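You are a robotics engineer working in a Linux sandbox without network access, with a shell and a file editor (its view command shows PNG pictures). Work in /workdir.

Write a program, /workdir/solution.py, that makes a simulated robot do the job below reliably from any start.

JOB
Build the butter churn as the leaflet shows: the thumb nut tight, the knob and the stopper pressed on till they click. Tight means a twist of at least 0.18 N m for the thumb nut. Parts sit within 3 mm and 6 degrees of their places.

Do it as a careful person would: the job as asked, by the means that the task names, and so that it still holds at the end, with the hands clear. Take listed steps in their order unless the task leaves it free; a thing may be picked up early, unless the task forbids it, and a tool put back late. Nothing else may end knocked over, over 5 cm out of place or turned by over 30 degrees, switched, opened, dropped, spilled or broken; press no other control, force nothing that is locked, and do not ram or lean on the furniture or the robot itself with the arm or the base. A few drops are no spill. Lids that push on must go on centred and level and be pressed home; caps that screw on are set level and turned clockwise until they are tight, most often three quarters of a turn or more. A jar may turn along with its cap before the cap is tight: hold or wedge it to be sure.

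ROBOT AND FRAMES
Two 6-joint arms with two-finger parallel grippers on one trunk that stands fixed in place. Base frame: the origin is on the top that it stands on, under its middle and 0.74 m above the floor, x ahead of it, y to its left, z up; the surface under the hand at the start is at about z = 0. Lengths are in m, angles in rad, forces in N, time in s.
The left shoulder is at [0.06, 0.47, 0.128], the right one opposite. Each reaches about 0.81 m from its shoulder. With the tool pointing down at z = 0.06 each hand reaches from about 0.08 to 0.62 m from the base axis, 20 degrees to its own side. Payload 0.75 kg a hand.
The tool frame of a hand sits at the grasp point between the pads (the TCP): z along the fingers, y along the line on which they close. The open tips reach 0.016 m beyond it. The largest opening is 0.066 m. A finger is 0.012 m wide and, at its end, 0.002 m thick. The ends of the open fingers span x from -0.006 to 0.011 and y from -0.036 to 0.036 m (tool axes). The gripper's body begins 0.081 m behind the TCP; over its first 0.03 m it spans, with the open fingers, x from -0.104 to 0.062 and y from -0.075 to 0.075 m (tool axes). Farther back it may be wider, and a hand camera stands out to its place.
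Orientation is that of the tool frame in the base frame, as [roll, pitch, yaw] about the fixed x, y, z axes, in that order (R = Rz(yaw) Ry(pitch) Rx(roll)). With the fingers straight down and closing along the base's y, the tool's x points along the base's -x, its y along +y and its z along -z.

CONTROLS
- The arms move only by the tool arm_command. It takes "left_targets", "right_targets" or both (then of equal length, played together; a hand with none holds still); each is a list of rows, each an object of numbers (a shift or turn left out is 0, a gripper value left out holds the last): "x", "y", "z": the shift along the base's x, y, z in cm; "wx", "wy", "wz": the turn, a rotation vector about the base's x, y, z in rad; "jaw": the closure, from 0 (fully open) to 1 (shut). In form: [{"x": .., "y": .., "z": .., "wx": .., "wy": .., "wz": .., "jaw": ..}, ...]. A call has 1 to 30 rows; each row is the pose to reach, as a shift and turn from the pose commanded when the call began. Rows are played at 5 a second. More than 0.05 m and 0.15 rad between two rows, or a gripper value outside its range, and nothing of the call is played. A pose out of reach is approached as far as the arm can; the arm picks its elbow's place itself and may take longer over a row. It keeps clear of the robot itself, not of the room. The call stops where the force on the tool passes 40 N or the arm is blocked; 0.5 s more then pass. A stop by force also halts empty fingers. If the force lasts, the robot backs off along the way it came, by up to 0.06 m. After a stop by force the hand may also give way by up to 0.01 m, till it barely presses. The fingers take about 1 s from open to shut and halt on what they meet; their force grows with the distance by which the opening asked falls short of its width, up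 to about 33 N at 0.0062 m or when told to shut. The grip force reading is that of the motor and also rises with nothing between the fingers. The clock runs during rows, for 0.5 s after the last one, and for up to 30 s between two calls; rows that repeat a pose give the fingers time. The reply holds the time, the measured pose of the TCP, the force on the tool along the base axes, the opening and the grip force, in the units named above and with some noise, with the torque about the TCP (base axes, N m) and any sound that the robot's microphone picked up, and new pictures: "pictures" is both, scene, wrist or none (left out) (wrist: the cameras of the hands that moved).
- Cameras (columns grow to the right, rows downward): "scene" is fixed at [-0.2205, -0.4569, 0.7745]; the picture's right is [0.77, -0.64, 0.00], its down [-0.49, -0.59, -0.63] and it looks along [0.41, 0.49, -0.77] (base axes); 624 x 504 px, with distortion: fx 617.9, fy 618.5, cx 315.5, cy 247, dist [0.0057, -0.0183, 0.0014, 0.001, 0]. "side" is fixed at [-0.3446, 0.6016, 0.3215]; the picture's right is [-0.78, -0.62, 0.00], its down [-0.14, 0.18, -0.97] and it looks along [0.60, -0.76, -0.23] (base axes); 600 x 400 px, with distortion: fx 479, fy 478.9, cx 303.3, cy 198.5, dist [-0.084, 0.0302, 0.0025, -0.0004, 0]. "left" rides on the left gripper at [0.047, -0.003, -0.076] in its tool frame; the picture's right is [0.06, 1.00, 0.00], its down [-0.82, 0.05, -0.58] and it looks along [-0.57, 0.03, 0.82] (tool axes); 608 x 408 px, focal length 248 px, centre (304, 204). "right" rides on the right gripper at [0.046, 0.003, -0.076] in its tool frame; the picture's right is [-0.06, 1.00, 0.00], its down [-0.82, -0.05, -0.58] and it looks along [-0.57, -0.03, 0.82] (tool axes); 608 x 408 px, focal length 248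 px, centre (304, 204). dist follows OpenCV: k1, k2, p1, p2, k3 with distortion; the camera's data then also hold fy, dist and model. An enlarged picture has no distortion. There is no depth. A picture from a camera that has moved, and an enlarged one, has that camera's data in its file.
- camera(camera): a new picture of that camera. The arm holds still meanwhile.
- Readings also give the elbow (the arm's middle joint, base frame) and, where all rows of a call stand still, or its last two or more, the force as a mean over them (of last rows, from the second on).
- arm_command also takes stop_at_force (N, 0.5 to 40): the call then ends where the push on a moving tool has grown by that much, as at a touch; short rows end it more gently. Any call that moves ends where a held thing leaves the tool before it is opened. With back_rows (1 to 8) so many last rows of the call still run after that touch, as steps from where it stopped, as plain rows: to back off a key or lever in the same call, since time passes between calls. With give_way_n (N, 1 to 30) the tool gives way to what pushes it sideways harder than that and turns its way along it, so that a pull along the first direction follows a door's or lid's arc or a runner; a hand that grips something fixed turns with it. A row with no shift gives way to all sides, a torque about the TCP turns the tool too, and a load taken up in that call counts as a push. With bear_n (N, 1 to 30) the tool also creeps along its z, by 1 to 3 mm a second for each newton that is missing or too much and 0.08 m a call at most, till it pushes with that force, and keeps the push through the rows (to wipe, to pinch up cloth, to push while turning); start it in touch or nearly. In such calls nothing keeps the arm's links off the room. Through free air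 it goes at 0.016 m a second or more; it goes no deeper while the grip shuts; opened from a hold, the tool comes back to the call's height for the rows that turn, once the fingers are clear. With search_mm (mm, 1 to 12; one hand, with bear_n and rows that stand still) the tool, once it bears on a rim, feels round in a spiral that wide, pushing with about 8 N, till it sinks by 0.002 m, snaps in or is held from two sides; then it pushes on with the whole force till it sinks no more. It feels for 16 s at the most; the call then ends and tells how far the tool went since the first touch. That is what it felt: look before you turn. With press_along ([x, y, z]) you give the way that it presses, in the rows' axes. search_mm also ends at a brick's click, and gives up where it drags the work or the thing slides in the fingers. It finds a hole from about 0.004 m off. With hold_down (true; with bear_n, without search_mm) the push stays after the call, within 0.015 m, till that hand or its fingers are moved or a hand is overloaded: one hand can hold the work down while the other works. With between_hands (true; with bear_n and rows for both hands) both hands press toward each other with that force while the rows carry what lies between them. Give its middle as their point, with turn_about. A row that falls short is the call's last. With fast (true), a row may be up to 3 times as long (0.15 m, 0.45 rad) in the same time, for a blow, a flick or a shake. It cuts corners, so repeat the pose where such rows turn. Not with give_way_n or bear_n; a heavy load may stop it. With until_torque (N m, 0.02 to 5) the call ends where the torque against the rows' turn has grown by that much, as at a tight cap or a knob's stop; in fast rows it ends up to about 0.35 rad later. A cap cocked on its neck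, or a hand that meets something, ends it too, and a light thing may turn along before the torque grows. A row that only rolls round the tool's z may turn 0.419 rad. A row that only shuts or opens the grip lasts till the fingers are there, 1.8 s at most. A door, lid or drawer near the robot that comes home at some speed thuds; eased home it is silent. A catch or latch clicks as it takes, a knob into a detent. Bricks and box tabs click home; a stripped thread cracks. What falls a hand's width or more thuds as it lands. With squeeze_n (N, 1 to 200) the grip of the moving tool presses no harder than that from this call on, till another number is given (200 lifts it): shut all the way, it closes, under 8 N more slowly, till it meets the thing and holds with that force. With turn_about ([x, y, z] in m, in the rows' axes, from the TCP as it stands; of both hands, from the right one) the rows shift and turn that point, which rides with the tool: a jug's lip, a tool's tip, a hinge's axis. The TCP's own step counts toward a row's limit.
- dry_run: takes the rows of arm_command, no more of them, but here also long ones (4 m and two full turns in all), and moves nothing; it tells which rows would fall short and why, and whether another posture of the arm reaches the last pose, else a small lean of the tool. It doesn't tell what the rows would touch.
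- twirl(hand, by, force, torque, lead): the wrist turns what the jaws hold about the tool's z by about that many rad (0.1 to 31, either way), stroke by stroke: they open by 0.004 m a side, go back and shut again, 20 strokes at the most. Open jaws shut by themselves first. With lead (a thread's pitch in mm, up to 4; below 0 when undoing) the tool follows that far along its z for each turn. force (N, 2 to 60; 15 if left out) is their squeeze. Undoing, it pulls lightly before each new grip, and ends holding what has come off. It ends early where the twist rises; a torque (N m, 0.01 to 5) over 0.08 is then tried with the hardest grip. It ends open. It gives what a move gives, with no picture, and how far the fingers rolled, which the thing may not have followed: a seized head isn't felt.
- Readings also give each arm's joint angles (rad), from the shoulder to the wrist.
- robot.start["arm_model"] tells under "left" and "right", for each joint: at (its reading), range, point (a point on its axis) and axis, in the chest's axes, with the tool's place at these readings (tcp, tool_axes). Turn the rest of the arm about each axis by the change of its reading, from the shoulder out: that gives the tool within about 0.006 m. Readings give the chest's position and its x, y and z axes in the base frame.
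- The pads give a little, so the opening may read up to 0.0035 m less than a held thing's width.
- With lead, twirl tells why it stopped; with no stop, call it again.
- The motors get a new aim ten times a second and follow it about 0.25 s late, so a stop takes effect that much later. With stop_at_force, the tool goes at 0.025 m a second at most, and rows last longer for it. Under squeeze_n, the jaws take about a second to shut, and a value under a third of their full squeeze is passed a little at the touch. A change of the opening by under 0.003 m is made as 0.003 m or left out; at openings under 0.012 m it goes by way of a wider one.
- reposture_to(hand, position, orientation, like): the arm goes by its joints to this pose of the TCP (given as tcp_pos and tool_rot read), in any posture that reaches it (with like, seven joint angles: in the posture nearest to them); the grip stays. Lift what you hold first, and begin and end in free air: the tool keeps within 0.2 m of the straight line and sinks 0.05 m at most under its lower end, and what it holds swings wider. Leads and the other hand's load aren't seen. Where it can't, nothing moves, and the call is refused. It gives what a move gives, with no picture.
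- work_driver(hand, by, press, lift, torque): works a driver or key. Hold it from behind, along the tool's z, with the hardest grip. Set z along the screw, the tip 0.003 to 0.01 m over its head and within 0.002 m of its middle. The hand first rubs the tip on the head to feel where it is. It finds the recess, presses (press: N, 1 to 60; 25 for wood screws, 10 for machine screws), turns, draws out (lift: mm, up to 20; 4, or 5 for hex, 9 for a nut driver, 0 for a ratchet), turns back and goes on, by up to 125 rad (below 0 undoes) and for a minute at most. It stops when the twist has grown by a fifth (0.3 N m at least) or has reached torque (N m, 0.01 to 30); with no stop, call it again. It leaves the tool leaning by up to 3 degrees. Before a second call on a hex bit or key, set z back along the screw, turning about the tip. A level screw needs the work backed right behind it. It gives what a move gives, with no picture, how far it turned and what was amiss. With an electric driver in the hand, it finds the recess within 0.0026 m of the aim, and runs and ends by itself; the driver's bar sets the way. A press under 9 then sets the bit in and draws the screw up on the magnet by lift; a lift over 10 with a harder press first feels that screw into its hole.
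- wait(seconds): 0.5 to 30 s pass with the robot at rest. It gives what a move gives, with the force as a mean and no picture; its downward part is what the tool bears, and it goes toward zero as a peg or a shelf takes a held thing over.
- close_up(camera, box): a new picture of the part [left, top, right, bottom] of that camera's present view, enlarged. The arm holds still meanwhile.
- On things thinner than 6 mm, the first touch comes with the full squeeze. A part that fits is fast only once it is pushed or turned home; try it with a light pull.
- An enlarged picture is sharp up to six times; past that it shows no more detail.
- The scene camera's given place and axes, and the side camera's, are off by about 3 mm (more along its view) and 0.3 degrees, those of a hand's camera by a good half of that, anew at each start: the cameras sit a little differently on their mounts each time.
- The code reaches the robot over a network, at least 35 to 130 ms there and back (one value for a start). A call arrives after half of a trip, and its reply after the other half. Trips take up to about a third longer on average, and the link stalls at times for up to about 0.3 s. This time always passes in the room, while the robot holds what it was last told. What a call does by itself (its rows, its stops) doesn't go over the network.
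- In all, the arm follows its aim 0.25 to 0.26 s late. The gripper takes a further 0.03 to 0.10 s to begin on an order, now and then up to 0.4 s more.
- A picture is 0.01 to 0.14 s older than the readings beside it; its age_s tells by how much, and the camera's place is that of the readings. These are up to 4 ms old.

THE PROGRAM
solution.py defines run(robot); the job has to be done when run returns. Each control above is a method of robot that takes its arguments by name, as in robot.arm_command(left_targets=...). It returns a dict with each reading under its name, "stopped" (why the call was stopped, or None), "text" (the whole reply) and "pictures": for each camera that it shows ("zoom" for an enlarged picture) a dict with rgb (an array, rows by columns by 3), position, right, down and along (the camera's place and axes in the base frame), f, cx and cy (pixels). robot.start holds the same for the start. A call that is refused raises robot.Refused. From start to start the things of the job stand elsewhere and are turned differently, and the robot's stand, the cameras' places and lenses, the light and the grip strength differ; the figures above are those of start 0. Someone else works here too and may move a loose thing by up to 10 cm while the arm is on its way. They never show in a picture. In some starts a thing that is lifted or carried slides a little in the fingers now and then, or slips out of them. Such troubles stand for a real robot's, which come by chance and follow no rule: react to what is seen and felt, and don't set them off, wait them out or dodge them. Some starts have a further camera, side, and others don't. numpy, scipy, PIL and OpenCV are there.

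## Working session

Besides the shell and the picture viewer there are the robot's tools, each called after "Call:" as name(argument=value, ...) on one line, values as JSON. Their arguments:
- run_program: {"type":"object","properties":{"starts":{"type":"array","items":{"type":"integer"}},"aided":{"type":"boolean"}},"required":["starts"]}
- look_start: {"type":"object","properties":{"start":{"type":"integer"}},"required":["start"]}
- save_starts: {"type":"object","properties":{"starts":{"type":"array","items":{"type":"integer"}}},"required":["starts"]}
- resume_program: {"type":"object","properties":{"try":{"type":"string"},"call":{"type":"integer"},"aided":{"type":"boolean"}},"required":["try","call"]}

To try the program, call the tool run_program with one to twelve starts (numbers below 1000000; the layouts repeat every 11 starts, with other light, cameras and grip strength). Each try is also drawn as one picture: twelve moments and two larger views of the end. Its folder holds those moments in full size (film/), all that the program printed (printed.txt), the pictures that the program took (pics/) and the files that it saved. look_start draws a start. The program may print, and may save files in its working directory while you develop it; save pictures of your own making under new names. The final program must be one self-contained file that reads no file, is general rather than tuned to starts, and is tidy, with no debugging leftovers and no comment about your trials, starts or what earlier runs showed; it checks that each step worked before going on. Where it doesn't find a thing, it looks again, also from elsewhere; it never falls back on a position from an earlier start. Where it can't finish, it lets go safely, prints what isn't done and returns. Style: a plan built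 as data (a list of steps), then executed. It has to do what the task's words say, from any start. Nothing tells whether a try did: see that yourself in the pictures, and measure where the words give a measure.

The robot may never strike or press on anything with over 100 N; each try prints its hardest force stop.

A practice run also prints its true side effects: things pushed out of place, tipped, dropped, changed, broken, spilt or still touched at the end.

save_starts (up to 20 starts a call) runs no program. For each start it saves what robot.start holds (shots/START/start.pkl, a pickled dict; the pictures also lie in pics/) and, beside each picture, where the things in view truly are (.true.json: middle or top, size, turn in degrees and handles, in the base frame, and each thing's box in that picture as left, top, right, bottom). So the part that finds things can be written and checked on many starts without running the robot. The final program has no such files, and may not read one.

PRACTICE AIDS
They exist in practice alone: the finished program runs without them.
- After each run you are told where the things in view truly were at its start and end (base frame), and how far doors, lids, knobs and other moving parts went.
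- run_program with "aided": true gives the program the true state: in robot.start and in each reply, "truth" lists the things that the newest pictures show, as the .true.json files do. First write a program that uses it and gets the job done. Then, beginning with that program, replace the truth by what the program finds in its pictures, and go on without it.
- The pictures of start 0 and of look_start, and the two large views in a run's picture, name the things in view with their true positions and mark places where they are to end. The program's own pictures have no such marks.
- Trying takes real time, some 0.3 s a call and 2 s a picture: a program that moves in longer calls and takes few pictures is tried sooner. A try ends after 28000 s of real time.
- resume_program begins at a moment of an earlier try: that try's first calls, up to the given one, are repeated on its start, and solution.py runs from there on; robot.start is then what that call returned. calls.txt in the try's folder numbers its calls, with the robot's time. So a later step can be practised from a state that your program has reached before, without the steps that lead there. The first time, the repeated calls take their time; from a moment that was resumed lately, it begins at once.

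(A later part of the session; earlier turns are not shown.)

```bash
cd /workdir && ls && wc -l src/* && cat mk.sh && cat src/a_head.py src/b_arm.py
```

```text
cal1.py
cal2.py
cal3.py
cal4.py
debug.txt
dev.py
devtail.py
explib.py
explink.py
fing.py
geo.py
j2.py
j3.py
j4.py
jl.py
mk.sh
mock.py
pics
res.py
runs
scan.py
sheet.py
shots
show.py
solution.py
src
start0
t1.py
t2.py
t3.py
t4.py
t5.py
t6.py
tc.py
tk.py
tq.py
tune.py
v
   83 src/a_head.py
  256 src/b_arm.py
  122 src/c_shapes.py
   49 src/d_parts.py
  254 src/e_vision.py
  128 src/f_hand.py
  101 src/g_plan.py
  215 src/h_bench.py
  567 src/i_build.py
 1775 total
#!/bin/bash
cd /workdir; cat src/*.py > solution.py; if [ "$1" != final ]; then cat devtail.py >> solution.py; echo "$1" >> solution.py; fi; python3 -c "exec(open('solution.py').read())" && wc -l solution.py
import itertools
from contextlib import suppress
from dataclasses import dataclass, replace

import numpy as np
import cv2
from scipy.spatial.transform import Rotation

MM = 1e-3
DEG = np.pi / 180
UP = np.array([0.0, 0.0, 1.0])


# ---------------------------------------------------------------- rigid motions

def turn(vector):
    return Rotation.from_rotvec(vector).as_matrix()


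def turn_vector(matrix):
    return Rotation.from_matrix(matrix).as_rotvec()


def pose(position=(0, 0, 0), rotation=None):
    matrix = np.eye(4)
    matrix[:3, 3] = position
    if rotation is not None:
        matrix[:3, :3] = rotation
    return matrix


def inverse(matrix):
    return pose(-matrix[:3, :3].T @ matrix[:3, 3], matrix[:3, :3].T)


def apply(matrix, points):
    return np.asarray(points, float) @ matrix[:3, :3].T + matrix[:3, 3]


def shifted(matrix, shift):
    return pose(shift) @ matrix


def spun(matrix, angle):
    return matrix @ pose(rotation=turn(UP * angle))


def unit(vector):
    return vector / (np.linalg.norm(vector, axis=-1, keepdims=True) + 1e-12)


def wrap(angle, period=2 * np.pi):
    return (angle + period / 2) % period - period / 2


def swing(source, goal):
    """The shortest rotation that takes one direction to another."""
    axis = np.cross(source, goal)
    return turn(unit(axis) * np.arctan2(np.linalg.norm(axis), source @ goal))


def heading(matrix):
    return np.arctan2(matrix[1, 0], matrix[0, 0])


def upright(matrix, pivot):
    """The same pose, tipped about one of its points till its z axis is vertical."""
    return pose(apply(matrix, pivot), swing(matrix[:3, 2], UP) @ matrix[:3, :3]) @ pose(-pivot)


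def tipped(matrix, pivot, point, shift):
    """The same pose, tipped about one of its points so that another goes by a shift."""
    lever = matrix[:3, :3] @ (point - pivot)
    return pose(apply(matrix, pivot), swing(lever, lever + shift) @ matrix[:3, :3]) @ pose(-pivot)


def hand_rotation(yaw, lean=0.0, sway=0.0):
    """Fingers down, turned about the vertical, leant about the line on which they close and swayed along it."""
    return turn(UP * yaw) @ turn([-sway, 0, 0]) @ turn([0, lean, 0]) @ np.diag([-1.0, 1.0, -1.0])


def yaw_of(tool):
    return np.arctan2(-tool[0, 1], tool[1, 1])


# ---------------------------------------------------------------- arms

JOINTS = [0, 1, 3, 4, 5, 6]
HALF_DEADBAND = np.array([3.5, 17.0, 5.0, 4.0, 5.5, 6.0]) * 1e-3
WAIST_LIMIT = 1.315
WIDEST = 66 * MM


class Setback(Exception):
    """A step didn't go as it should; it may be tried again."""


class Link:
    """The robot with its newest readings and the sounds heard so far."""

    def __init__(self, robot):
        self.robot, self.reading, self.sounds = robot, robot.start, []

    def call(self, name, **arguments):
        try:
            reply = getattr(self.robot, name)(**arguments)
        except self.robot.Refused as refusal:
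            raise Setback(f"{name} was refused: {refusal}") from None
        if "left_tcp_pos" in reply:
            self.reading = reply
        if "heard" in reply:
            self.sounds.append(str(reply["heard"]))
        return reply


class Chain:
    """Kinematics of one arm."""

    def __init__(self, start, side):
        model = start["arm_model"][side]
        chest = pose(start["chest position"], Rotation.from_matrix(np.array(start["chest axes"]).T).as_matrix())
        self.zero = np.array(model["at"])[JOINTS]
        self.limits = np.array(model["range"])[JOINTS]
        self.limits[0, 1] = WAIST_LIMIT
        self.points = apply(chest, np.array(model["point"])[JOINTS])
        self.axes = unit(np.array(model["axis"])[JOINTS] @ chest[:3, :3].T)
        self.tool = chest @ pose(model["tcp"], Rotation.from_matrix(np.array(model["tool_axes"]).T).as_matrix())

    def forward(self, joints, jacobian=False):
        turns = turn(self.axes * (joints - self.zero)[:, None])
        carried, axes, points = np.eye(4), np.zeros((6, 3)), np.zeros((6, 3))
        for j, (point, rotation) in enumerate(zip(self.points, turns)):
            axes[j], points[j] = carried[:3, :3] @ self.axes[j], apply(carried, point)
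            carried = carried @ pose(point - rotation @ point, rotation)
        tool = carried @ self.tool
        return (tool, np.vstack([np.cross(axes, tool[:3, 3] - points).T, axes.T])) if jacobian else tool

    def joint_point(self, joints, index):
        point = self.points[index]
        for j in reversed(range(index)):
            point = self.points[j] + turn(self.axes[j] * (joints[j] - self.zero[j])) @ (point - self.points[j])
        return point

    def solve(self, goal, joints):
        """Joint angles near the given ones that reach the goal, or None."""
        joints = np.array(joints, float)
        for _ in range(40):
            tool, jacobian = self.forward(joints, True)
            error = np.r_[goal[:3, 3] - tool[:3, 3], turn_vector(goal[:3, :3] @ tool[:3, :3].T)]
            if np.abs(error).max() < 1e-5:
                return joints
            step = np.linalg.solve(jacobian.T @ jacobian + 1e-7 * np.eye(6), jacobian.T @ error)
            joints += step * min(1.0, 0.4 / np.abs(step).max())
        return None

    def upright_posture(self, goal):
        """Joint angles with the elbow up and the wrist bent down that come near the goal."""
        joints = np.array([1.0, 0.1, 2.0, 0.0, 1.0, 0.0])
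        joints[5] = heading(inverse(self.forward(joints)) @ goal) * np.sign(self.axes[5] @ self.tool[:3, 2])
        return joints


class Arm:
    """Moves one arm. Its true joint angles are the read ones plus offsets. Each joint's command leads its goal
    by that joint's friction band, whose middle and width are learnt on the way."""

    def __init__(self, link, side):
        self.link, self.side = link, side
        self.chain = Chain(link.robot.start, side)
        self.offsets = np.zeros(6)
        self.band = np.stack([np.zeros(6), HALF_DEADBAND], 1)
        self.band_doubt = np.array([np.diag([0.01, 0.25 * half]) ** 2 for half in HALF_DEADBAND])
        self.joints = self.command = self.read_joints()

    def read(self, name):
        return self.link.reading[f"{self.side}_{name}"]

    def read_joints(self):
        """The joint angles, made finer by the tool's read pose."""
        joints = np.array(self.read("joint angles"))[JOINTS]
        finer = self.chain.solve(pose(self.read("tcp_pos"), Rotation.from_euler("xyz", self.read("tool_rot")).as_matrix()), joints)
        return joints if finer is None or np.abs(finer - joints).max() > 0.004 else finer

    def call(self, name, **arguments):
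        reply = self.link.call(name, **arguments)
        self.joints = self.read_joints()
        return reply

    @property
    def pose(self):
        return self.chain.forward(self.joints + self.offsets)

    @property
    def opening(self):
        return self.read("grip_width")

    def solve(self, goal, near=None, margin=0.0):
        """Read joint angles that truly bring the tool to the goal, or None."""
        joints = self.chain.solve(goal, self.chain.upright_posture(goal) if near is None else near + self.offsets)
        if joints is None:
            return None
        joints = joints - self.offsets
        if near is None:
            joints = wrap(joints)
        low, high = self.chain.limits.T
        return joints if ((joints > low + margin) & (joints < high - margin)).all() else None

    @staticmethod
    def strain(joints):
        """A cost that grows as the waist or the wrist nears its limit or the elbow straightens."""
        return 30 * max(joints[0] - WAIST_LIMIT + 0.07, 0) + 5 * max(0.65 - joints[2], 0) + 10 * max(abs(joints[5]) - 2.7, 0)

    def rows(self, commands, jaw=None):
        origin = self.chain.forward(self.command)
        rows = []
        for command in commands:
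            goal = self.chain.forward(command)
            values = np.r_[100 * (goal[:3, 3] - origin[:3, 3]), turn_vector(goal[:3, :3] @ origin[:3, :3].T)]
            rows.append(dict(zip(("x", "y", "z", "wx", "wy", "wz"), values.tolist())))
            if jaw is not None:
                rows[-1]["jaw"] = float(jaw)
        return rows

    def send(self, commands, opening=None, **options):
        """Plays joint commands; tells whether they were played to their end."""
        jaw = None if opening is None else np.clip(1 - opening / WIDEST, 0, 1)
        reply = self.call("arm_command", **{f"{self.side}_targets": self.rows(commands, jaw)}, **options)
        if reply["stopped"] or "out of reach" in reply["text"] or "bear_n" in options:
            self.forget_command()
        else:
            self.command = np.array(commands[-1])
        return not reply["stopped"] and "out of reach" not in reply["text"]

    def forget_command(self):
        self.command = self.joints
        self.band[:, 0] = 0
        self.band_doubt[:, 0, 0] += 0.015 ** 2

    def follow(self, path, opening=None, learn=True, **options):
        """Goes through a list of read joint angles."""
        steps = np.diff(np.vstack([self.joints, path]), axis=0)
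        travel = np.abs(steps).sum(0)
        signs = np.sign(steps) * (travel > 1.0e-3)
        commands = np.array(path) + self.band[:, 0] + self.band[:, 1] * signs
        for first in range(0, len(commands), 30):
            if not self.send(commands[first:first + 30], opening, **options):
                return False
        if learn:
            self.learn_band(signs[-1], travel)
        return True

    def learn_band(self, signs, travel):
        lead = self.command - self.joints
        for j in np.flatnonzero(signs):
            doubt = self.band_doubt[j]
            doubt += np.diag([0.001 + 0.04 * min(travel.max(), 0.8), 0.0003 + 0.002 * min(travel[j], 0.4)]) ** 2
            row = np.array([1.0, signs[j]])
            gain = doubt @ row / (row @ doubt @ row + 0.0018 ** 2)
            self.band[j] += gain * (lead[j] - row @ self.band[j])
            doubt -= np.outer(gain, row @ doubt)
        self.band[:, 1] = np.clip(self.band[:, 1], 0.3 * HALF_DEADBAND, 2.0 * HALF_DEADBAND)

    @staticmethod
    def shares(length, ease=True):
        """How far along each row lies, on a way that is so many full rows long."""
        count = int(np.ceil(max(length, 1e-3)))
        shares = np.arange(1, count + 1) / count
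        return np.r_[0.3 / count, shares[:-1], 1 - 0.3 / count, 1] if ease else shares

    def line(self, goal, stride, joints=None):
        """Joint angles along the straight line to a pose."""
        joints = self.joints if joints is None else joints
        origin = self.chain.forward(joints + self.offsets)
        shift = goal[:3, 3] - origin[:3, 3]
        spin = turn_vector(goal[:3, :3] @ origin[:3, :3].T)
        length = max(np.linalg.norm(shift) / stride, np.linalg.norm(spin) / 0.06)
        path = []
        for share in self.shares(length, np.linalg.norm(shift) > 12 * MM):
            joints = self.solve(pose(origin[:3, 3] + share * shift, turn(share * spin) @ origin[:3, :3]), joints, -0.005)
            if joints is None:
                raise Setback(f"the {self.side} arm can't reach {np.round(goal[:3, 3], 3)}")
            path.append(joints)
        return path

    def arc(self, start, end):
        """Joint angles along the way on which all joints turn evenly."""
        jacobians = [self.chain.forward(start + share * (end - start), True)[1] for share in (0, 0.5, 1)]
        speeds = np.abs(np.linalg.norm((np.array(jacobians) @ (end - start)).reshape(3, 2, 3), axis=2)).max(0)
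        return [start + share * (end - start) for share in self.shares(max(speeds[0] / 0.03, speeds[1] / 0.11))]

    def permits(self, path):
        """Whether the robot itself finds the whole path within reach."""
        rows = self.rows(path[(len(path) - 1) % 3::3][-30:])
        return "every row is in reach" in self.link.call("dry_run", **{f"{self.side}_targets": rows})["text"]

    def move(self, goal, stride=20 * MM, **options):
        if not self.follow(self.line(goal, stride), **options):
            raise Setback(f"the {self.side} arm was stopped: {self.link.reading['stopped']}")

    def slopes(self, point):
        """How a point of the tool moves, and how the tool turns, with each joint."""
        tool, jacobian = self.chain.forward(self.joints + self.offsets, True)
        return np.vstack([jacobian[:3] + np.cross(jacobian[3:].T, tool[:3, :3] @ point).T, jacobian[3:]])

    def miss(self, point, goal):
        """The shift in x and y and the turn about z that would be left, were the shoulder alone to bring
        a point of the tool to the height that it has in the goal."""
        error = np.r_[apply(goal, point) - apply(self.pose, point), turn_vector(goal[:3, :3] @ self.pose[:3, :3].T)]
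        drop = self.slopes(point)[:, 1]
        return (error - drop * error[2] / drop[2])[[0, 1, 5]]

    def shake(self, command, size, stride, fading, count):
        """Lets the wrist swing ever less about a command, going round by stride in each row."""
        phases = stride * np.arange(count) + 45 * DEG
        swings = size * fading ** np.arange(count)[:, None] * np.c_[np.zeros((count, 3)), np.cos(phases), np.sin(phases), 0 * phases]
        return self.send(list(command + swings) + [command])

    def trim(self, point, goal, tolerance):
        """Takes out the miss with the wrist alone, shaking it so that it doesn't stick."""
        for _ in range(3):
            miss = self.miss(point, goal)
            miss[2] *= abs(miss[2]) > 2 * DEG
            if np.linalg.norm(miss[:2]) < tolerance and not miss[2]:
                return
            step = np.linalg.solve(self.slopes(point)[[0, 1, 5], 3:], miss)
            step *= min(1, 0.05 / np.abs(step[:2]).max())
            if self.shake(self.joints + self.band[:, 0] + np.r_[0, 0, 0, step], 0.023, np.pi, 0.8, 9):
                self.band[:, 0] = self.command - self.joints

    def dip(self, depth, roll=0.0, **options):
        """Goes down with the shoulder alone, so that the arm stays as it was trimmed, and rolls the wrist about the
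        vertical meanwhile; tells whether it got that far."""
        slopes = self.slopes(np.zeros(3))
        step = np.array([0, -depth / slopes[2, 1], 0, 0, 0, roll * np.sign(slopes[5, 5])])
        shares = self.shares(max(abs(depth) / (3 * MM), abs(roll) / 0.12), bool(roll))
        return self.follow([self.joints + share * step for share in shares], **options)

    def grip(self, opening, squeeze=None):
        self.send([self.command] * 2, opening, **({} if squeeze is None else {"squeeze_n": squeeze}))
```

```bash
cd /workdir && cat src/i_build.py
```

```text
# ---------------------------------------------------------------- carrying out the steps

TIP_REACH = 16 * MM
TIP = UP * TIP_REACH
TRIES = 5


class Task:
    """One step of the plan as it is carried out. After a setback it recovers and is performed again."""

    def __init__(self, bench, step, part="pot"):
        self.bench, self.step = bench, step
        self.hand, self.thing = bench.hands[step.hand], bench.things[part]

    def choose(self, options, spared, opening=None):
        """The cheapest choice of (cost, choice, poses) whose poses the hand reaches, clear of all but the spared."""
        hand, ranked = self.hand, []
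        for cost, choice, goals in options:
            path = [hand.solve(goal, margin=0.02) for goal in goals]
            if all(joints is not None for joints in path):
                gap = self.bench.gaps(hand, path, spared, opening).min()
                if gap > -8 * MM:
                    ranked.append((cost + max(12 - gap / MM, 0) / 3 + max(map(hand.strain, path)), choice, goals))
        for _, choice, goals in sorted(ranked, key=lambda option: option[0])[:12]:
            with suppress(Setback):
                path = self.bench.route(hand, goals[0], opening)
                if hand.permits(path + hand.line(goals[-1], 20 * MM, path[-1])):
                    return choice
        raise Setback(f"no pose of the {hand.side} hand suits the {self.thing.name}")

    def align(self, aim, point, watch, tolerance, above=0.0):
        """Moves, looks and corrects till a point of the tool is in line with where the aim has it, and so far above."""
        hand = self.hand

        def error():
            return apply(aim(), point()) + UP * above - apply(hand.pose, point())

        for _ in range(3):
            tilt = np.linalg.norm(turn_vector(aim()[:3, :3] @ hand.pose[:3, :3].T)[:2])
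            if tilt > 1.8 * DEG or np.linalg.norm(error()[:2]) > 4 * MM or abs(error()[2]) > 7 * MM:
                hand.move(shifted(aim(), UP * above), 10 * MM)
            for _ in range(2):
                if abs(error()[2]) > 1.5 * MM:
                    hand.dip(-error()[2])
            hand.trim(point(), aim(), 0.65 * tolerance)
            watch()
            if np.linalg.norm(hand.miss(point(), aim())[:2]) < tolerance and abs(error()[2]) < 2.5 * MM:
                return

    def rise(self):
        """Takes the fingertips, and what they hold, straight up to over the stack's top."""
        hand, base = self.hand, self.bench.base
        level = self.bench.top + 12 * MM + (base.pose[2, 3] - base.foot if base.frame else 0)
        lowest = min(apply(hand.pose, TIP)[2], hand.held.pose[2, 3] if hand.held else np.inf)
        if lowest < level - 3 * MM:
            hand.move(shifted(hand.pose, UP * (level - lowest)), 12 * MM, learn=False)

    def recover(self):
        self.rise()

    def abandon(self):
        self.recover()


class Surveying(Task):
    def perform(self):
        self.bench.survey(self.step)


class Shifting(Task):
    OPENING = 28 * MM

    def pinch(self, angle, side, lean, shift):
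        rotation = hand_rotation(angle + side * 90 * DEG, lean)
        tips = self.thing.centre + turn(UP * angle)[:, 0] * self.thing.shape.face_radii.mean() - UP * 14 * MM + shift
        return pose(tips - rotation @ [3 * MM, 0, TIP_REACH], rotation)

    def way(self, margin):
        """The shift that brings the pot so far inside its limits."""
        place, low, high = self.thing.centre[:2], np.array(self.step.low) * MM, np.array(self.step.high) * MM
        return np.r_[np.where((place < low) | (place > high), np.clip(place, low + margin, high - margin) - place, 0), 0]

    def slide(self):
        bench, hand, pot = self.bench, self.hand, self.thing
        way, options = self.way(10 * MM), []
        for choice in itertools.product(np.arange(0, 360, 30) * DEG, (1, -1), (0, 12 * DEG)):
            goals = [self.pinch(*choice, shift) for shift in (UP * 80 * MM, 0, way)]
            options.append((2 * abs(unit(way) @ goals[0][:3, 0]) + 0.3 * abs(yaw_of(goals[0])) + choice[2], choice, goals))
        choice = self.choose(options, bench.stack, self.OPENING)
        bench.travel(hand, self.pinch(*choice, UP * 80 * MM), self.OPENING)
        expected = pot.centre
        if not bench.sight(hand, pot, 20 * MM) or np.linalg.norm(pot.centre - expected) > 15 * MM:
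            return
        hand.move(self.pinch(*choice, 0), 12 * MM)
        hand.grip(0, 25)
        if hand.opening < 6 * MM:
            hand.move(shifted(hand.pose, way), 4 * MM, learn=False)
            bench.shift_with(pot, Snapshot(hand), shifted(pot.pose, way))
            pot.stay += 1
        hand.grip(self.OPENING)
        hand.move(shifted(hand.pose, UP * 80 * MM), 15 * MM)

    def perform(self):
        if self.thing.frame is None:
            self.bench.find_churn(self.hand)
        for _ in range(3):
            if self.way(0).any():
                self.bench.rest(self.bench.other(self.hand))
                self.slide()
                self.bench.find_churn(self.hand)

    def recover(self):
        self.hand.grip(self.OPENING)
        self.rise()


class Setting(Task):
    """Takes a part and sets it on its seat."""

    def __init__(self, bench, step):
        super().__init__(bench, step, step.part)
        self.grip, self.opening = step.grip, (step.grip.width + 16) * MM
        self.gate = step.gates[0]
        self.stance = self.stood = None
        self.angle = self.held_score = 0.0
        self.touching = False

    @property
    def guide(self):
        return self.bench.things[self.gate.guide]

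    # ------------------------------------------------------------ taking

    def grasp(self, lift, stance=None):
        yaw, lean, sway = stance or self.stance
        placed = self.thing.pose
        rotation = hand_rotation(yaw + (heading(placed) if self.grip.yaws else 0), lean, sway)
        tips = apply(placed, UP * (self.grip.tips * MM + lift))
        return pose(tips - rotation @ [self.grip.pad * MM, 0, TIP_REACH], rotation)

    def choose_stance(self, lift):
        grip, options = self.grip, []
        for yaw, lean, sway in itertools.product(grip.yaws or range(-120, 121, 20), grip.leans, grip.sways):
            stance = (yaw * DEG, lean * DEG, sway * DEG)
            goals = [self.grasp(height, stance) for height in (lift, 0)]
            twist = yaw_of(goals[0]) if grip.facing is None else wrap((yaw - grip.facing) * DEG)
            options.append((0.5 * grip.leans.index(lean) + 0.1 * abs(sway) + abs(twist), stance, goals))
        self.stance = self.choose(options, [self.thing], self.opening)

    def hover_over_part(self, lift):
        """Brings the open hand over the part, wherever it now is."""
        bench, hand, thing = self.bench, self.hand, self.thing
        for _ in range(3):
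            if thing.frame is None:
                bench.survey(TRAYS[hand.side])
            if thing.frame is None:
                break
            self.choose_stance(lift)
            bench.travel(hand, self.grasp(lift), self.opening)
            expected = thing.centre
            if not bench.sight(hand, thing, 20 * MM, np.pi if thing.shape.radius < 20 * MM else 20 * DEG):
                thing.frame = None
            elif np.linalg.norm(thing.centre - expected) < 25 * MM:
                return
        raise Setback(f"the {thing.name} isn't found")

    def watch_part(self):
        view = self.hand.look(self.thing.surroundings(8 * MM, max(self.thing.shape.face[2] - 70 * MM, 0)))
        if not self.bench.see(view, self.thing, 5 * MM, 3 * MM, 1.5 * DEG, 6 * DEG):
            raise Setback(f"the {self.thing.name} is no longer under the hand")

    def is_gripped(self):
        return -5.5 * MM < self.hand.opening - self.grip.width * MM < 2.5 * MM

    def take(self):
        bench, hand, thing, grip = self.bench, self.hand, self.thing, self.grip
        over = thing.shape.height - grip.tips * MM + 5 * MM
        self.hover_over_part(over + 25 * MM)
        for lift, tolerance in ((over, 2.5 * MM), (0, 1.2 * MM)):
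            self.align(lambda: self.grasp(lift), lambda: TIP, self.watch_part, tolerance)
        self.stood = thing.pose
        hand.grip(0, grip.squeeze)
        if not self.is_gripped():
            raise Setback(f"the fingers missed the {thing.name}")
        hand.held, self.held_score = thing, 1.0
        thing.place(hand, self.stood)
        thing.local = shifted(thing.local, [0, -apply(thing.local, UP * grip.tips * MM)[1], 0])
        if thing.name == "shaft":
            bench.holders.append(self.stood[:3, 3])
        hand.move(shifted(hand.pose, UP * 40 * MM), 10 * MM)
        self.watch_held(hand.look(thing.surroundings(6 * MM)))

    def watch_held(self, view):
        """Finds how the part sits in the fingers."""
        bench, thing = self.bench, self.thing
        if not self.is_gripped():
            raise Setback(f"the {thing.name} has slipped out")
        fit = bench.match(view, thing, thing.pose, 1.5 * MM, 1.5 * MM, 0.7 * DEG, 3 * DEG)
        if fit.score < 0.9 * self.held_score:
            slid = bench.match(view, thing, thing.pose, 6 * MM, 8 * MM, 6 * DEG, 20 * DEG)
            fit = slid if slid.score > fit.score + 0.02 else fit
        if not bench.holds_up(thing, fit):
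            raise Setback(f"the {thing.name} isn't seen in the fingers")
        self.held_score = fit.score
        thing.place(self.hand, view.frame.pose @ fit.pose)

    # ------------------------------------------------------------ building in

    def seat(self, height, angle=None):
        """The part's pose with its foot at a height over the table, in line with its guide."""
        angle = self.angle if angle is None else angle
        if self.step.key is not None:
            angle += heading(self.bench.things["shaft"].pose) + self.step.key * DEG
        return pose(apply(self.guide.pose, [self.step.radius * MM, 0, height - self.guide.foot]), turn(UP * angle))

    def carry(self, height, angle=None):
        return self.seat(height, angle) @ inverse(self.thing.local)

    def height(self):
        """How high the part's foot is over the table."""
        return self.thing.pose[2, 3] - self.guide.pose[2, 3] + self.guide.foot

    def stand_off(self, angle):
        goal = self.carry(self.bench.top + 22 * MM, angle)
        if self.step.beside:
            goal = self.carry(self.bench.top + 22 * MM, angle - yaw_of(goal))
            return shifted(goal, [0, self.step.beside * MM * (1 if self.hand.side == "left" else -1), 0])
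        return shifted(goal, turn(UP * yaw_of(goal))[:, 0] * self.step.ahead * MM)

    def choose_angle(self):
        step, options = self.step, []
        for angle in np.arange(0, 360, 15 if step.key is None else 60) * DEG:
            goals = [self.stand_off(angle), self.carry(self.bench.top, angle), self.carry((step.foot + step.drop) * MM, angle)]
            cost = abs(yaw_of(goals[1])) if step.heading is None else abs(wrap(angle - step.heading * DEG))
            options.append((cost, angle, goals[bool(step.beside):]))
        spared = [member for member in self.bench.stack
                  if np.linalg.norm((member.centre - self.seat(0)[:3, 3])[:2]) < member.shape.radius]
        self.angle = self.choose(options, spared)

    def inspect_stack(self):
        """Looks at the pot or its lid, then closer at the guide; tells whether they are where they were."""
        bench, hand, guide, base = self.bench, self.hand, self.guide, self.bench.base
        if not bench.sight(hand, base, 25 * MM, 0.0 if bench.things["stopper"] in bench.stack else 15 * DEG):
            return False
        if guide is base:
            return True
        guide.place(base.frame, pose(base.pose[:3, 3] + UP * (guide.foot - base.foot), turn(UP * heading(guide.pose))))
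        lowest = max(guide.shape.height - (55 if base.name == "pot" else 30) * MM, 0)
        view = hand.look(guide.surroundings(18 * MM if base.name == "pot" else 8 * MM, lowest))
        span = 8 * MM if base.name == "pot" else 3 * MM
        return bench.see(view, guide, span, 1.5 * MM, 0.7 * DEG, np.pi, alone=True)

    def hover_over_stack(self):
        bench, hand = self.bench, self.hand
        self.gate, self.touching = self.step.gates[0], False
        for _ in range(3):
            self.choose_angle()
            bench.travel(hand, self.stand_off(self.angle))
            expected = bench.base.centre
            if not self.inspect_stack():
                bench.find_churn(hand)
            elif np.linalg.norm(bench.base.centre - expected) < 25 * MM:
                self.choose_angle()
                return
        raise Setback("the churn isn't where it is looked for")

    def watch_both(self):
        """Sees the held part and the gate's landmark in one view. Once they may touch, that may be pushed or hidden."""
        thing, landmark = self.thing, self.bench.things[self.gate.landmark or self.gate.guide]
        circle = disc(np.clip(thing.shape.radius + 8 * MM, 20 * MM, 30 * MM))
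        points = apply(thing.pose, [(x, y, z) for x, y in circle for z in (-20 * MM, min(thing.shape.height, 35 * MM))])
        if len(landmark.shape.face_radii):
            points = np.vstack([points, landmark.surroundings(2 * MM, landmark.shape.face[2])])
        view = self.hand.look(points)
        self.watch_held(view)
        alone, spin = self.touching and landmark.hinge is not None, 0.0 if landmark.name == "lid" else 4 * DEG
        seen = any(self.bench.see(view, landmark, span, 1 * MM, 0.5 * DEG, spin, alone) for span in (3.5 * MM, 8 * MM))
        if not seen and not self.touching:
            raise Setback(f"the {landmark.name} isn't seen under the {thing.name}")

    def line_up(self, height, tolerance, above):
        self.align(lambda: self.carry(height), lambda: self.thing.local[:3, 3], self.watch_both, tolerance, above)

    def rub(self, size, fading, count):
        """Leans on the part a little and stirs it round."""
        self.hand.shake(self.hand.command + 0.006 * np.eye(6)[1], size, 60 * DEG, fading, count)

    def pass_gate(self, gate):
        """Sets the part in line, pushes it gently into the fit, and rubs it round on the rim if it doesn't go in."""
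        height, self.gate = gate.height * MM, gate
        for size in (0.018, 0.024, 0.03, 0.036):
            self.line_up(height, gate.tolerance * MM, 4 * MM)
            self.hand.dip(self.height() - height + 8 * MM, learn=False)
            if self.height() > height - 4 * MM:
                self.rub(size, 0.96, 18)
            self.watch_both()
            if self.height() < height - 3.5 * MM:
                return
        raise Setback(f"the {self.thing.name} doesn't go in")

    def lower(self, height):
        """Takes the part down to a height, and on the way into the middle of the churn if it is on a leaning shaft."""
        guide = self.guide
        if guide.hinge is not None:
            lean = (self.bench.base.centre - guide.centre) * [1, 1, 0]
            guide.place(guide.frame, tipped(guide.pose, guide.hinge, guide.shape.face, lean))
        for level in sorted({max(self.height() - 10 * MM, height), height}, reverse=True):
            self.hand.move(self.carry(level), 8 * MM, learn=False)
        for _ in range(3):
            if self.height() < height + 2.5 * MM:
                return
            self.rub(0.018, 0.9, 9)
        raise Setback(f"the {self.thing.name} sticks on its way down")

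    def release(self, height):
        """Opens the fingers; from now on the part belongs to the stack, with its foot at this height."""
        bench, hand, thing = self.bench, self.hand, self.thing
        hand.grip((self.grip.width + 10) * MM)
        hand.held = None
        thing.foot = self.step.foot * MM
        thing.place(Snapshot(hand), self.seat(height))
        thing.stay += 1
        bench.stack.append(thing)
        bench.things["shaft"].hinge = None if bench.things["bush"] in bench.stack else UP * 9 * MM

    def put_on(self):
        self.lower((self.step.foot + self.step.drop) * MM)
        self.release(self.step.foot * MM)

    def fasten(self):
        """A part that is merely set needs no more."""

    def look_at_seat(self):
        """Finds the part on the stack; tells how far over its seat it is."""
        thing = self.thing
        self.rise()
        view = self.hand.look(thing.surroundings(10 * MM, max(thing.shape.face[2] - 70 * MM, 0)))
        if not self.bench.see(view, thing, 6 * MM, 6 * MM, 3 * DEG, 10 * DEG, alone=True):
            raise Setback(f"the {thing.name} isn't seen on the churn")
        error = (thing.pose - self.seat(thing.foot))[:3, 3]
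        if np.linalg.norm(error[:2]) > 5 * MM:
            raise Setback(f"the {thing.name} is beside its seat")
        return error[2]

    def perform(self):
        """Goes on from wherever the part is: loose, in the hand or on the stack."""
        bench = self.bench
        if self.thing not in bench.stack:
            bench.rest(bench.other(self.hand))
            if bench.base.frame is None:
                bench.find_churn(self.hand)
            if not self.hand.held:
                self.take()
            self.hover_over_stack()
            self.line_up(bench.top + 7 * MM, 1.5 * MM, 0.0)
            self.touching = True
            for gate in self.step.gates:
                self.pass_gate(gate)
            self.put_on()
        self.fasten()
        if self.look_at_seat() > 5 * MM:
            raise Setback(f"the {self.thing.name} isn't down on its seat")

    def recover(self):
        hand, thing = self.hand, self.thing
        if hand.held:
            hand.call("wait", seconds=1)
        if hand.held and not self.is_gripped():
            if self.touching:
                self.release(self.step.foot * MM)
            else:
                hand.held = thing.frame = None
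        if not hand.held:
            hand.grip(max(hand.opening, (self.grip.width + 10) * MM))
        self.rise()
        if self.bench.base.name == "pot":
            Shifting(self.bench, replace(RECENTRE_POT, hand=self.bench.other(hand).side if hand.held else "right")).perform()

    def abandon(self):
        """Puts a held part back where it stood."""
        hand = self.hand
        with suppress(Setback):
            self.recover()
        if hand.held:
            goal = self.stood @ inverse(self.thing.local)
            self.bench.travel(hand, shifted(goal, UP * 40 * MM))
            hand.move(shifted(goal, UP * MM), 8 * MM)
            hand.grip(self.opening)
            hand.held = self.thing.frame = None
            self.rise()


class Pressing(Setting):
    """Sets a part into its fit and presses it home with the shut fingers."""

    FORCES = (10, 14, 18, 21, 24, 27, 30)

    def __init__(self, bench, step):
        super().__init__(bench, step)
        bench.link.sounds.clear()

    def has_clicked(self):
        return any(word in sound for sound in self.bench.link.sounds for word in ("snap", "click"))

    def put_on(self):
        self.release(self.height())

    def fingertips_on(self, stance, lift):
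        rotation = hand_rotation(*stance)
        return pose(apply(self.thing.pose, UP * (self.thing.shape.height + lift)) - rotation @ TIP, rotation)

    def fasten(self):
        hand, options = self.hand, []
        if self.has_clicked():
            return
        self.look_at_seat()
        for twist, lean in itertools.product(np.array([0, -20, 20, -40, 40]) * DEG, np.array([6, 12, 18, 24]) * DEG):
            stance = (yaw_of(hand.pose) + twist, lean)
            options.append((5 * lean + abs(twist), stance, [self.fingertips_on(stance, lift) for lift in (35 * MM, 0)]))
        stance = self.choose(options, [self.thing, self.guide], 0.0)
        self.bench.travel(hand, self.fingertips_on(stance, 35 * MM), 0.0)
        hand.grip(0, 33)
        self.align(lambda: self.fingertips_on(stance, 7 * MM), lambda: TIP, lambda: None, 1 * MM)
        hand.dip(7 * MM, learn=False)
        for force in self.FORCES:
            if not self.has_clicked():
                hand.send([hand.command] * 10, bear_n=force, press_along=[0, 0, -1])
        hand.move(shifted(hand.pose, UP * 45 * MM), 12 * MM, learn=False)
        hand.grip(45 * MM)
        if not self.has_clicked():
            raise Setback(f"the {self.thing.name} hasn't clicked")
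        self.thing.place(Snapshot(hand), self.seat(self.thing.foot))


class Blocker:
    """The shut fingers of a free hand stand in the crank's way, so that the shaft can't turn with the nut."""

    RADIUS, HEIGHT = 36 * MM, 151 * MM

    def __init__(self, bench, hand):
        self.bench, self.hand = bench, hand
        self.centre = self.angle = None
        self.near = False

    def stance(self, out, rise=0.0, lean=78 * DEG):
        rotation = hand_rotation(self.angle, lean)
        tips = np.r_[self.centre[:2], self.HEIGHT + rise] + turn(UP * self.angle)[:, 0] * (self.RADIUS + out)
        return pose(tips - rotation @ [3 * MM, 0, TIP_REACH], rotation)

    def go_in(self):
        bench, hand = self.bench, self.hand
        crank = heading(bench.things["crank"].pose)
        self.angle = next(angle for angle in np.array([80, 90, 70, 60, 100, 50]) * DEG if abs(wrap(angle - crank)) > 24 * DEG)
        self.centre = bench.base.centre
        bench.travel(hand, self.stance(118 * MM, 40 * MM, 20 * DEG), 0.0)
        self.near = True
        hand.move(self.stance(58 * MM, 15 * MM))
        for out in (30 * MM, 0):
            self.centre = bench.glance(hand)
            hand.move(self.stance(out), 8 * MM)

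    def go_out(self):
        if self.near:
            self.hand.move(self.stance(58 * MM, 15 * MM), 12 * MM)
            self.hand.move(self.stance(118 * MM, 40 * MM, 20 * DEG))
            self.near = False


class Screwing(Setting):
    """Sets the nut on its thread and turns it by half turns till it is tight."""

    TORQUE, STROKES = 0.26, 24

    def __init__(self, bench, step):
        super().__init__(bench, step)
        self.blocker = Blocker(bench, bench.other(self.hand))
        self.tight = False

    def put_on(self):
        self.hand.dip(3 * MM, -90 * DEG - yaw_of(self.hand.pose), learn=False, until_torque=self.TORQUE)
        self.release(self.height())

    def regrip(self):
        rotation = hand_rotation(yaw_of(self.hand.pose))
        return pose(np.r_[self.thing.centre[:2], self.seat((self.step.foot + 7) * MM)[2, 3]] - rotation @ TIP, rotation)

    def watch_nut(self):
        base = self.bench.base
        view = self.hand.look(base.surroundings(2 * MM, base.shape.face[2]))
        self.bench.see(view, base, 8 * MM, 1.5 * MM, 0.5 * DEG)
        if not self.bench.see(view, self.thing, 3 * MM, 4 * MM, 1 * DEG, alone=True):
            raise Setback("the nut isn't seen on the shaft")

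    def stroke(self, angle):
        """Grips the nut anew and turns it; tells whether it resisted with the full torque."""
        hand = self.hand
        hand.dip(-2 * MM, -angle / 2 - yaw_of(hand.pose), learn=False)
        self.watch_nut()
        if np.linalg.norm(hand.miss(TIP, self.regrip())[:2]) > 1.5 * MM or abs((self.regrip() - hand.pose)[2, 3]) > 2.5 * MM:
            self.align(self.regrip, lambda: TIP, self.watch_nut, 1.5 * MM)
        hand.grip(0, 30)
        if not self.is_gripped():
            raise Setback("the fingers missed the nut")
        hand.dip(2 * MM, angle, learn=False, until_torque=self.TORQUE * (1 if angle < 0 else 1.5))
        resisted = "torque" in (self.bench.link.reading["stopped"] or "")
        hand.grip((self.grip.width + 10) * MM)
        return resisted

    def fasten(self):
        if self.tight:
            return
        self.blocker.go_in()
        resisted = []
        while not self.tight:
            if len(resisted) >= self.STROKES:
                raise Setback("the nut doesn't get tight")
            resisted.append(self.stroke(-np.pi))
            if resisted[-2:] == [True, True]:
                self.tight = self.height() < (self.step.foot + 3) * MM
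                if not self.tight:
                    self.stroke(np.pi)
                    resisted.append(False)
        crank = self.bench.things["crank"]
        crank.place(crank.frame, spun(crank.pose, self.blocker.angle - heading(crank.pose)))
        self.withdraw()

    def withdraw(self):
        self.rise()
        self.hand.dip(0, -yaw_of(self.hand.pose))
        self.blocker.go_out()

    def recover(self):
        super().recover()
        self.withdraw()


TASKS = {"survey": Surveying, "shift": Shifting, "set": Setting, "press": Pressing, "screw": Screwing}


def carry_out(task):
    """Tries a task till it is done; gives the last setback if it can't be."""
    for attempt in range(1, TRIES + 1):
        try:
            return task.perform()
        except Setback as setback:
            with suppress(Setback):
                task.recover() if attempt < TRIES else task.abandon()
            if attempt == TRIES:
                return setback


def execute(bench, plan):
    for index, step in enumerate(plan):
        setback = carry_out(TASKS[step.kind](bench, step))
        if setback and isinstance(step, Step):
            left = [later.part for later in plan[index:] if isinstance(later, Step)]
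            print(f"Not done: {', '.join(left)} ({setback}).")
            break
    for hand in bench.hands.values():
        with suppress(Setback):
            bench.rest(hand)


def run(robot):
    execute(Bench(robot), PLAN)
```

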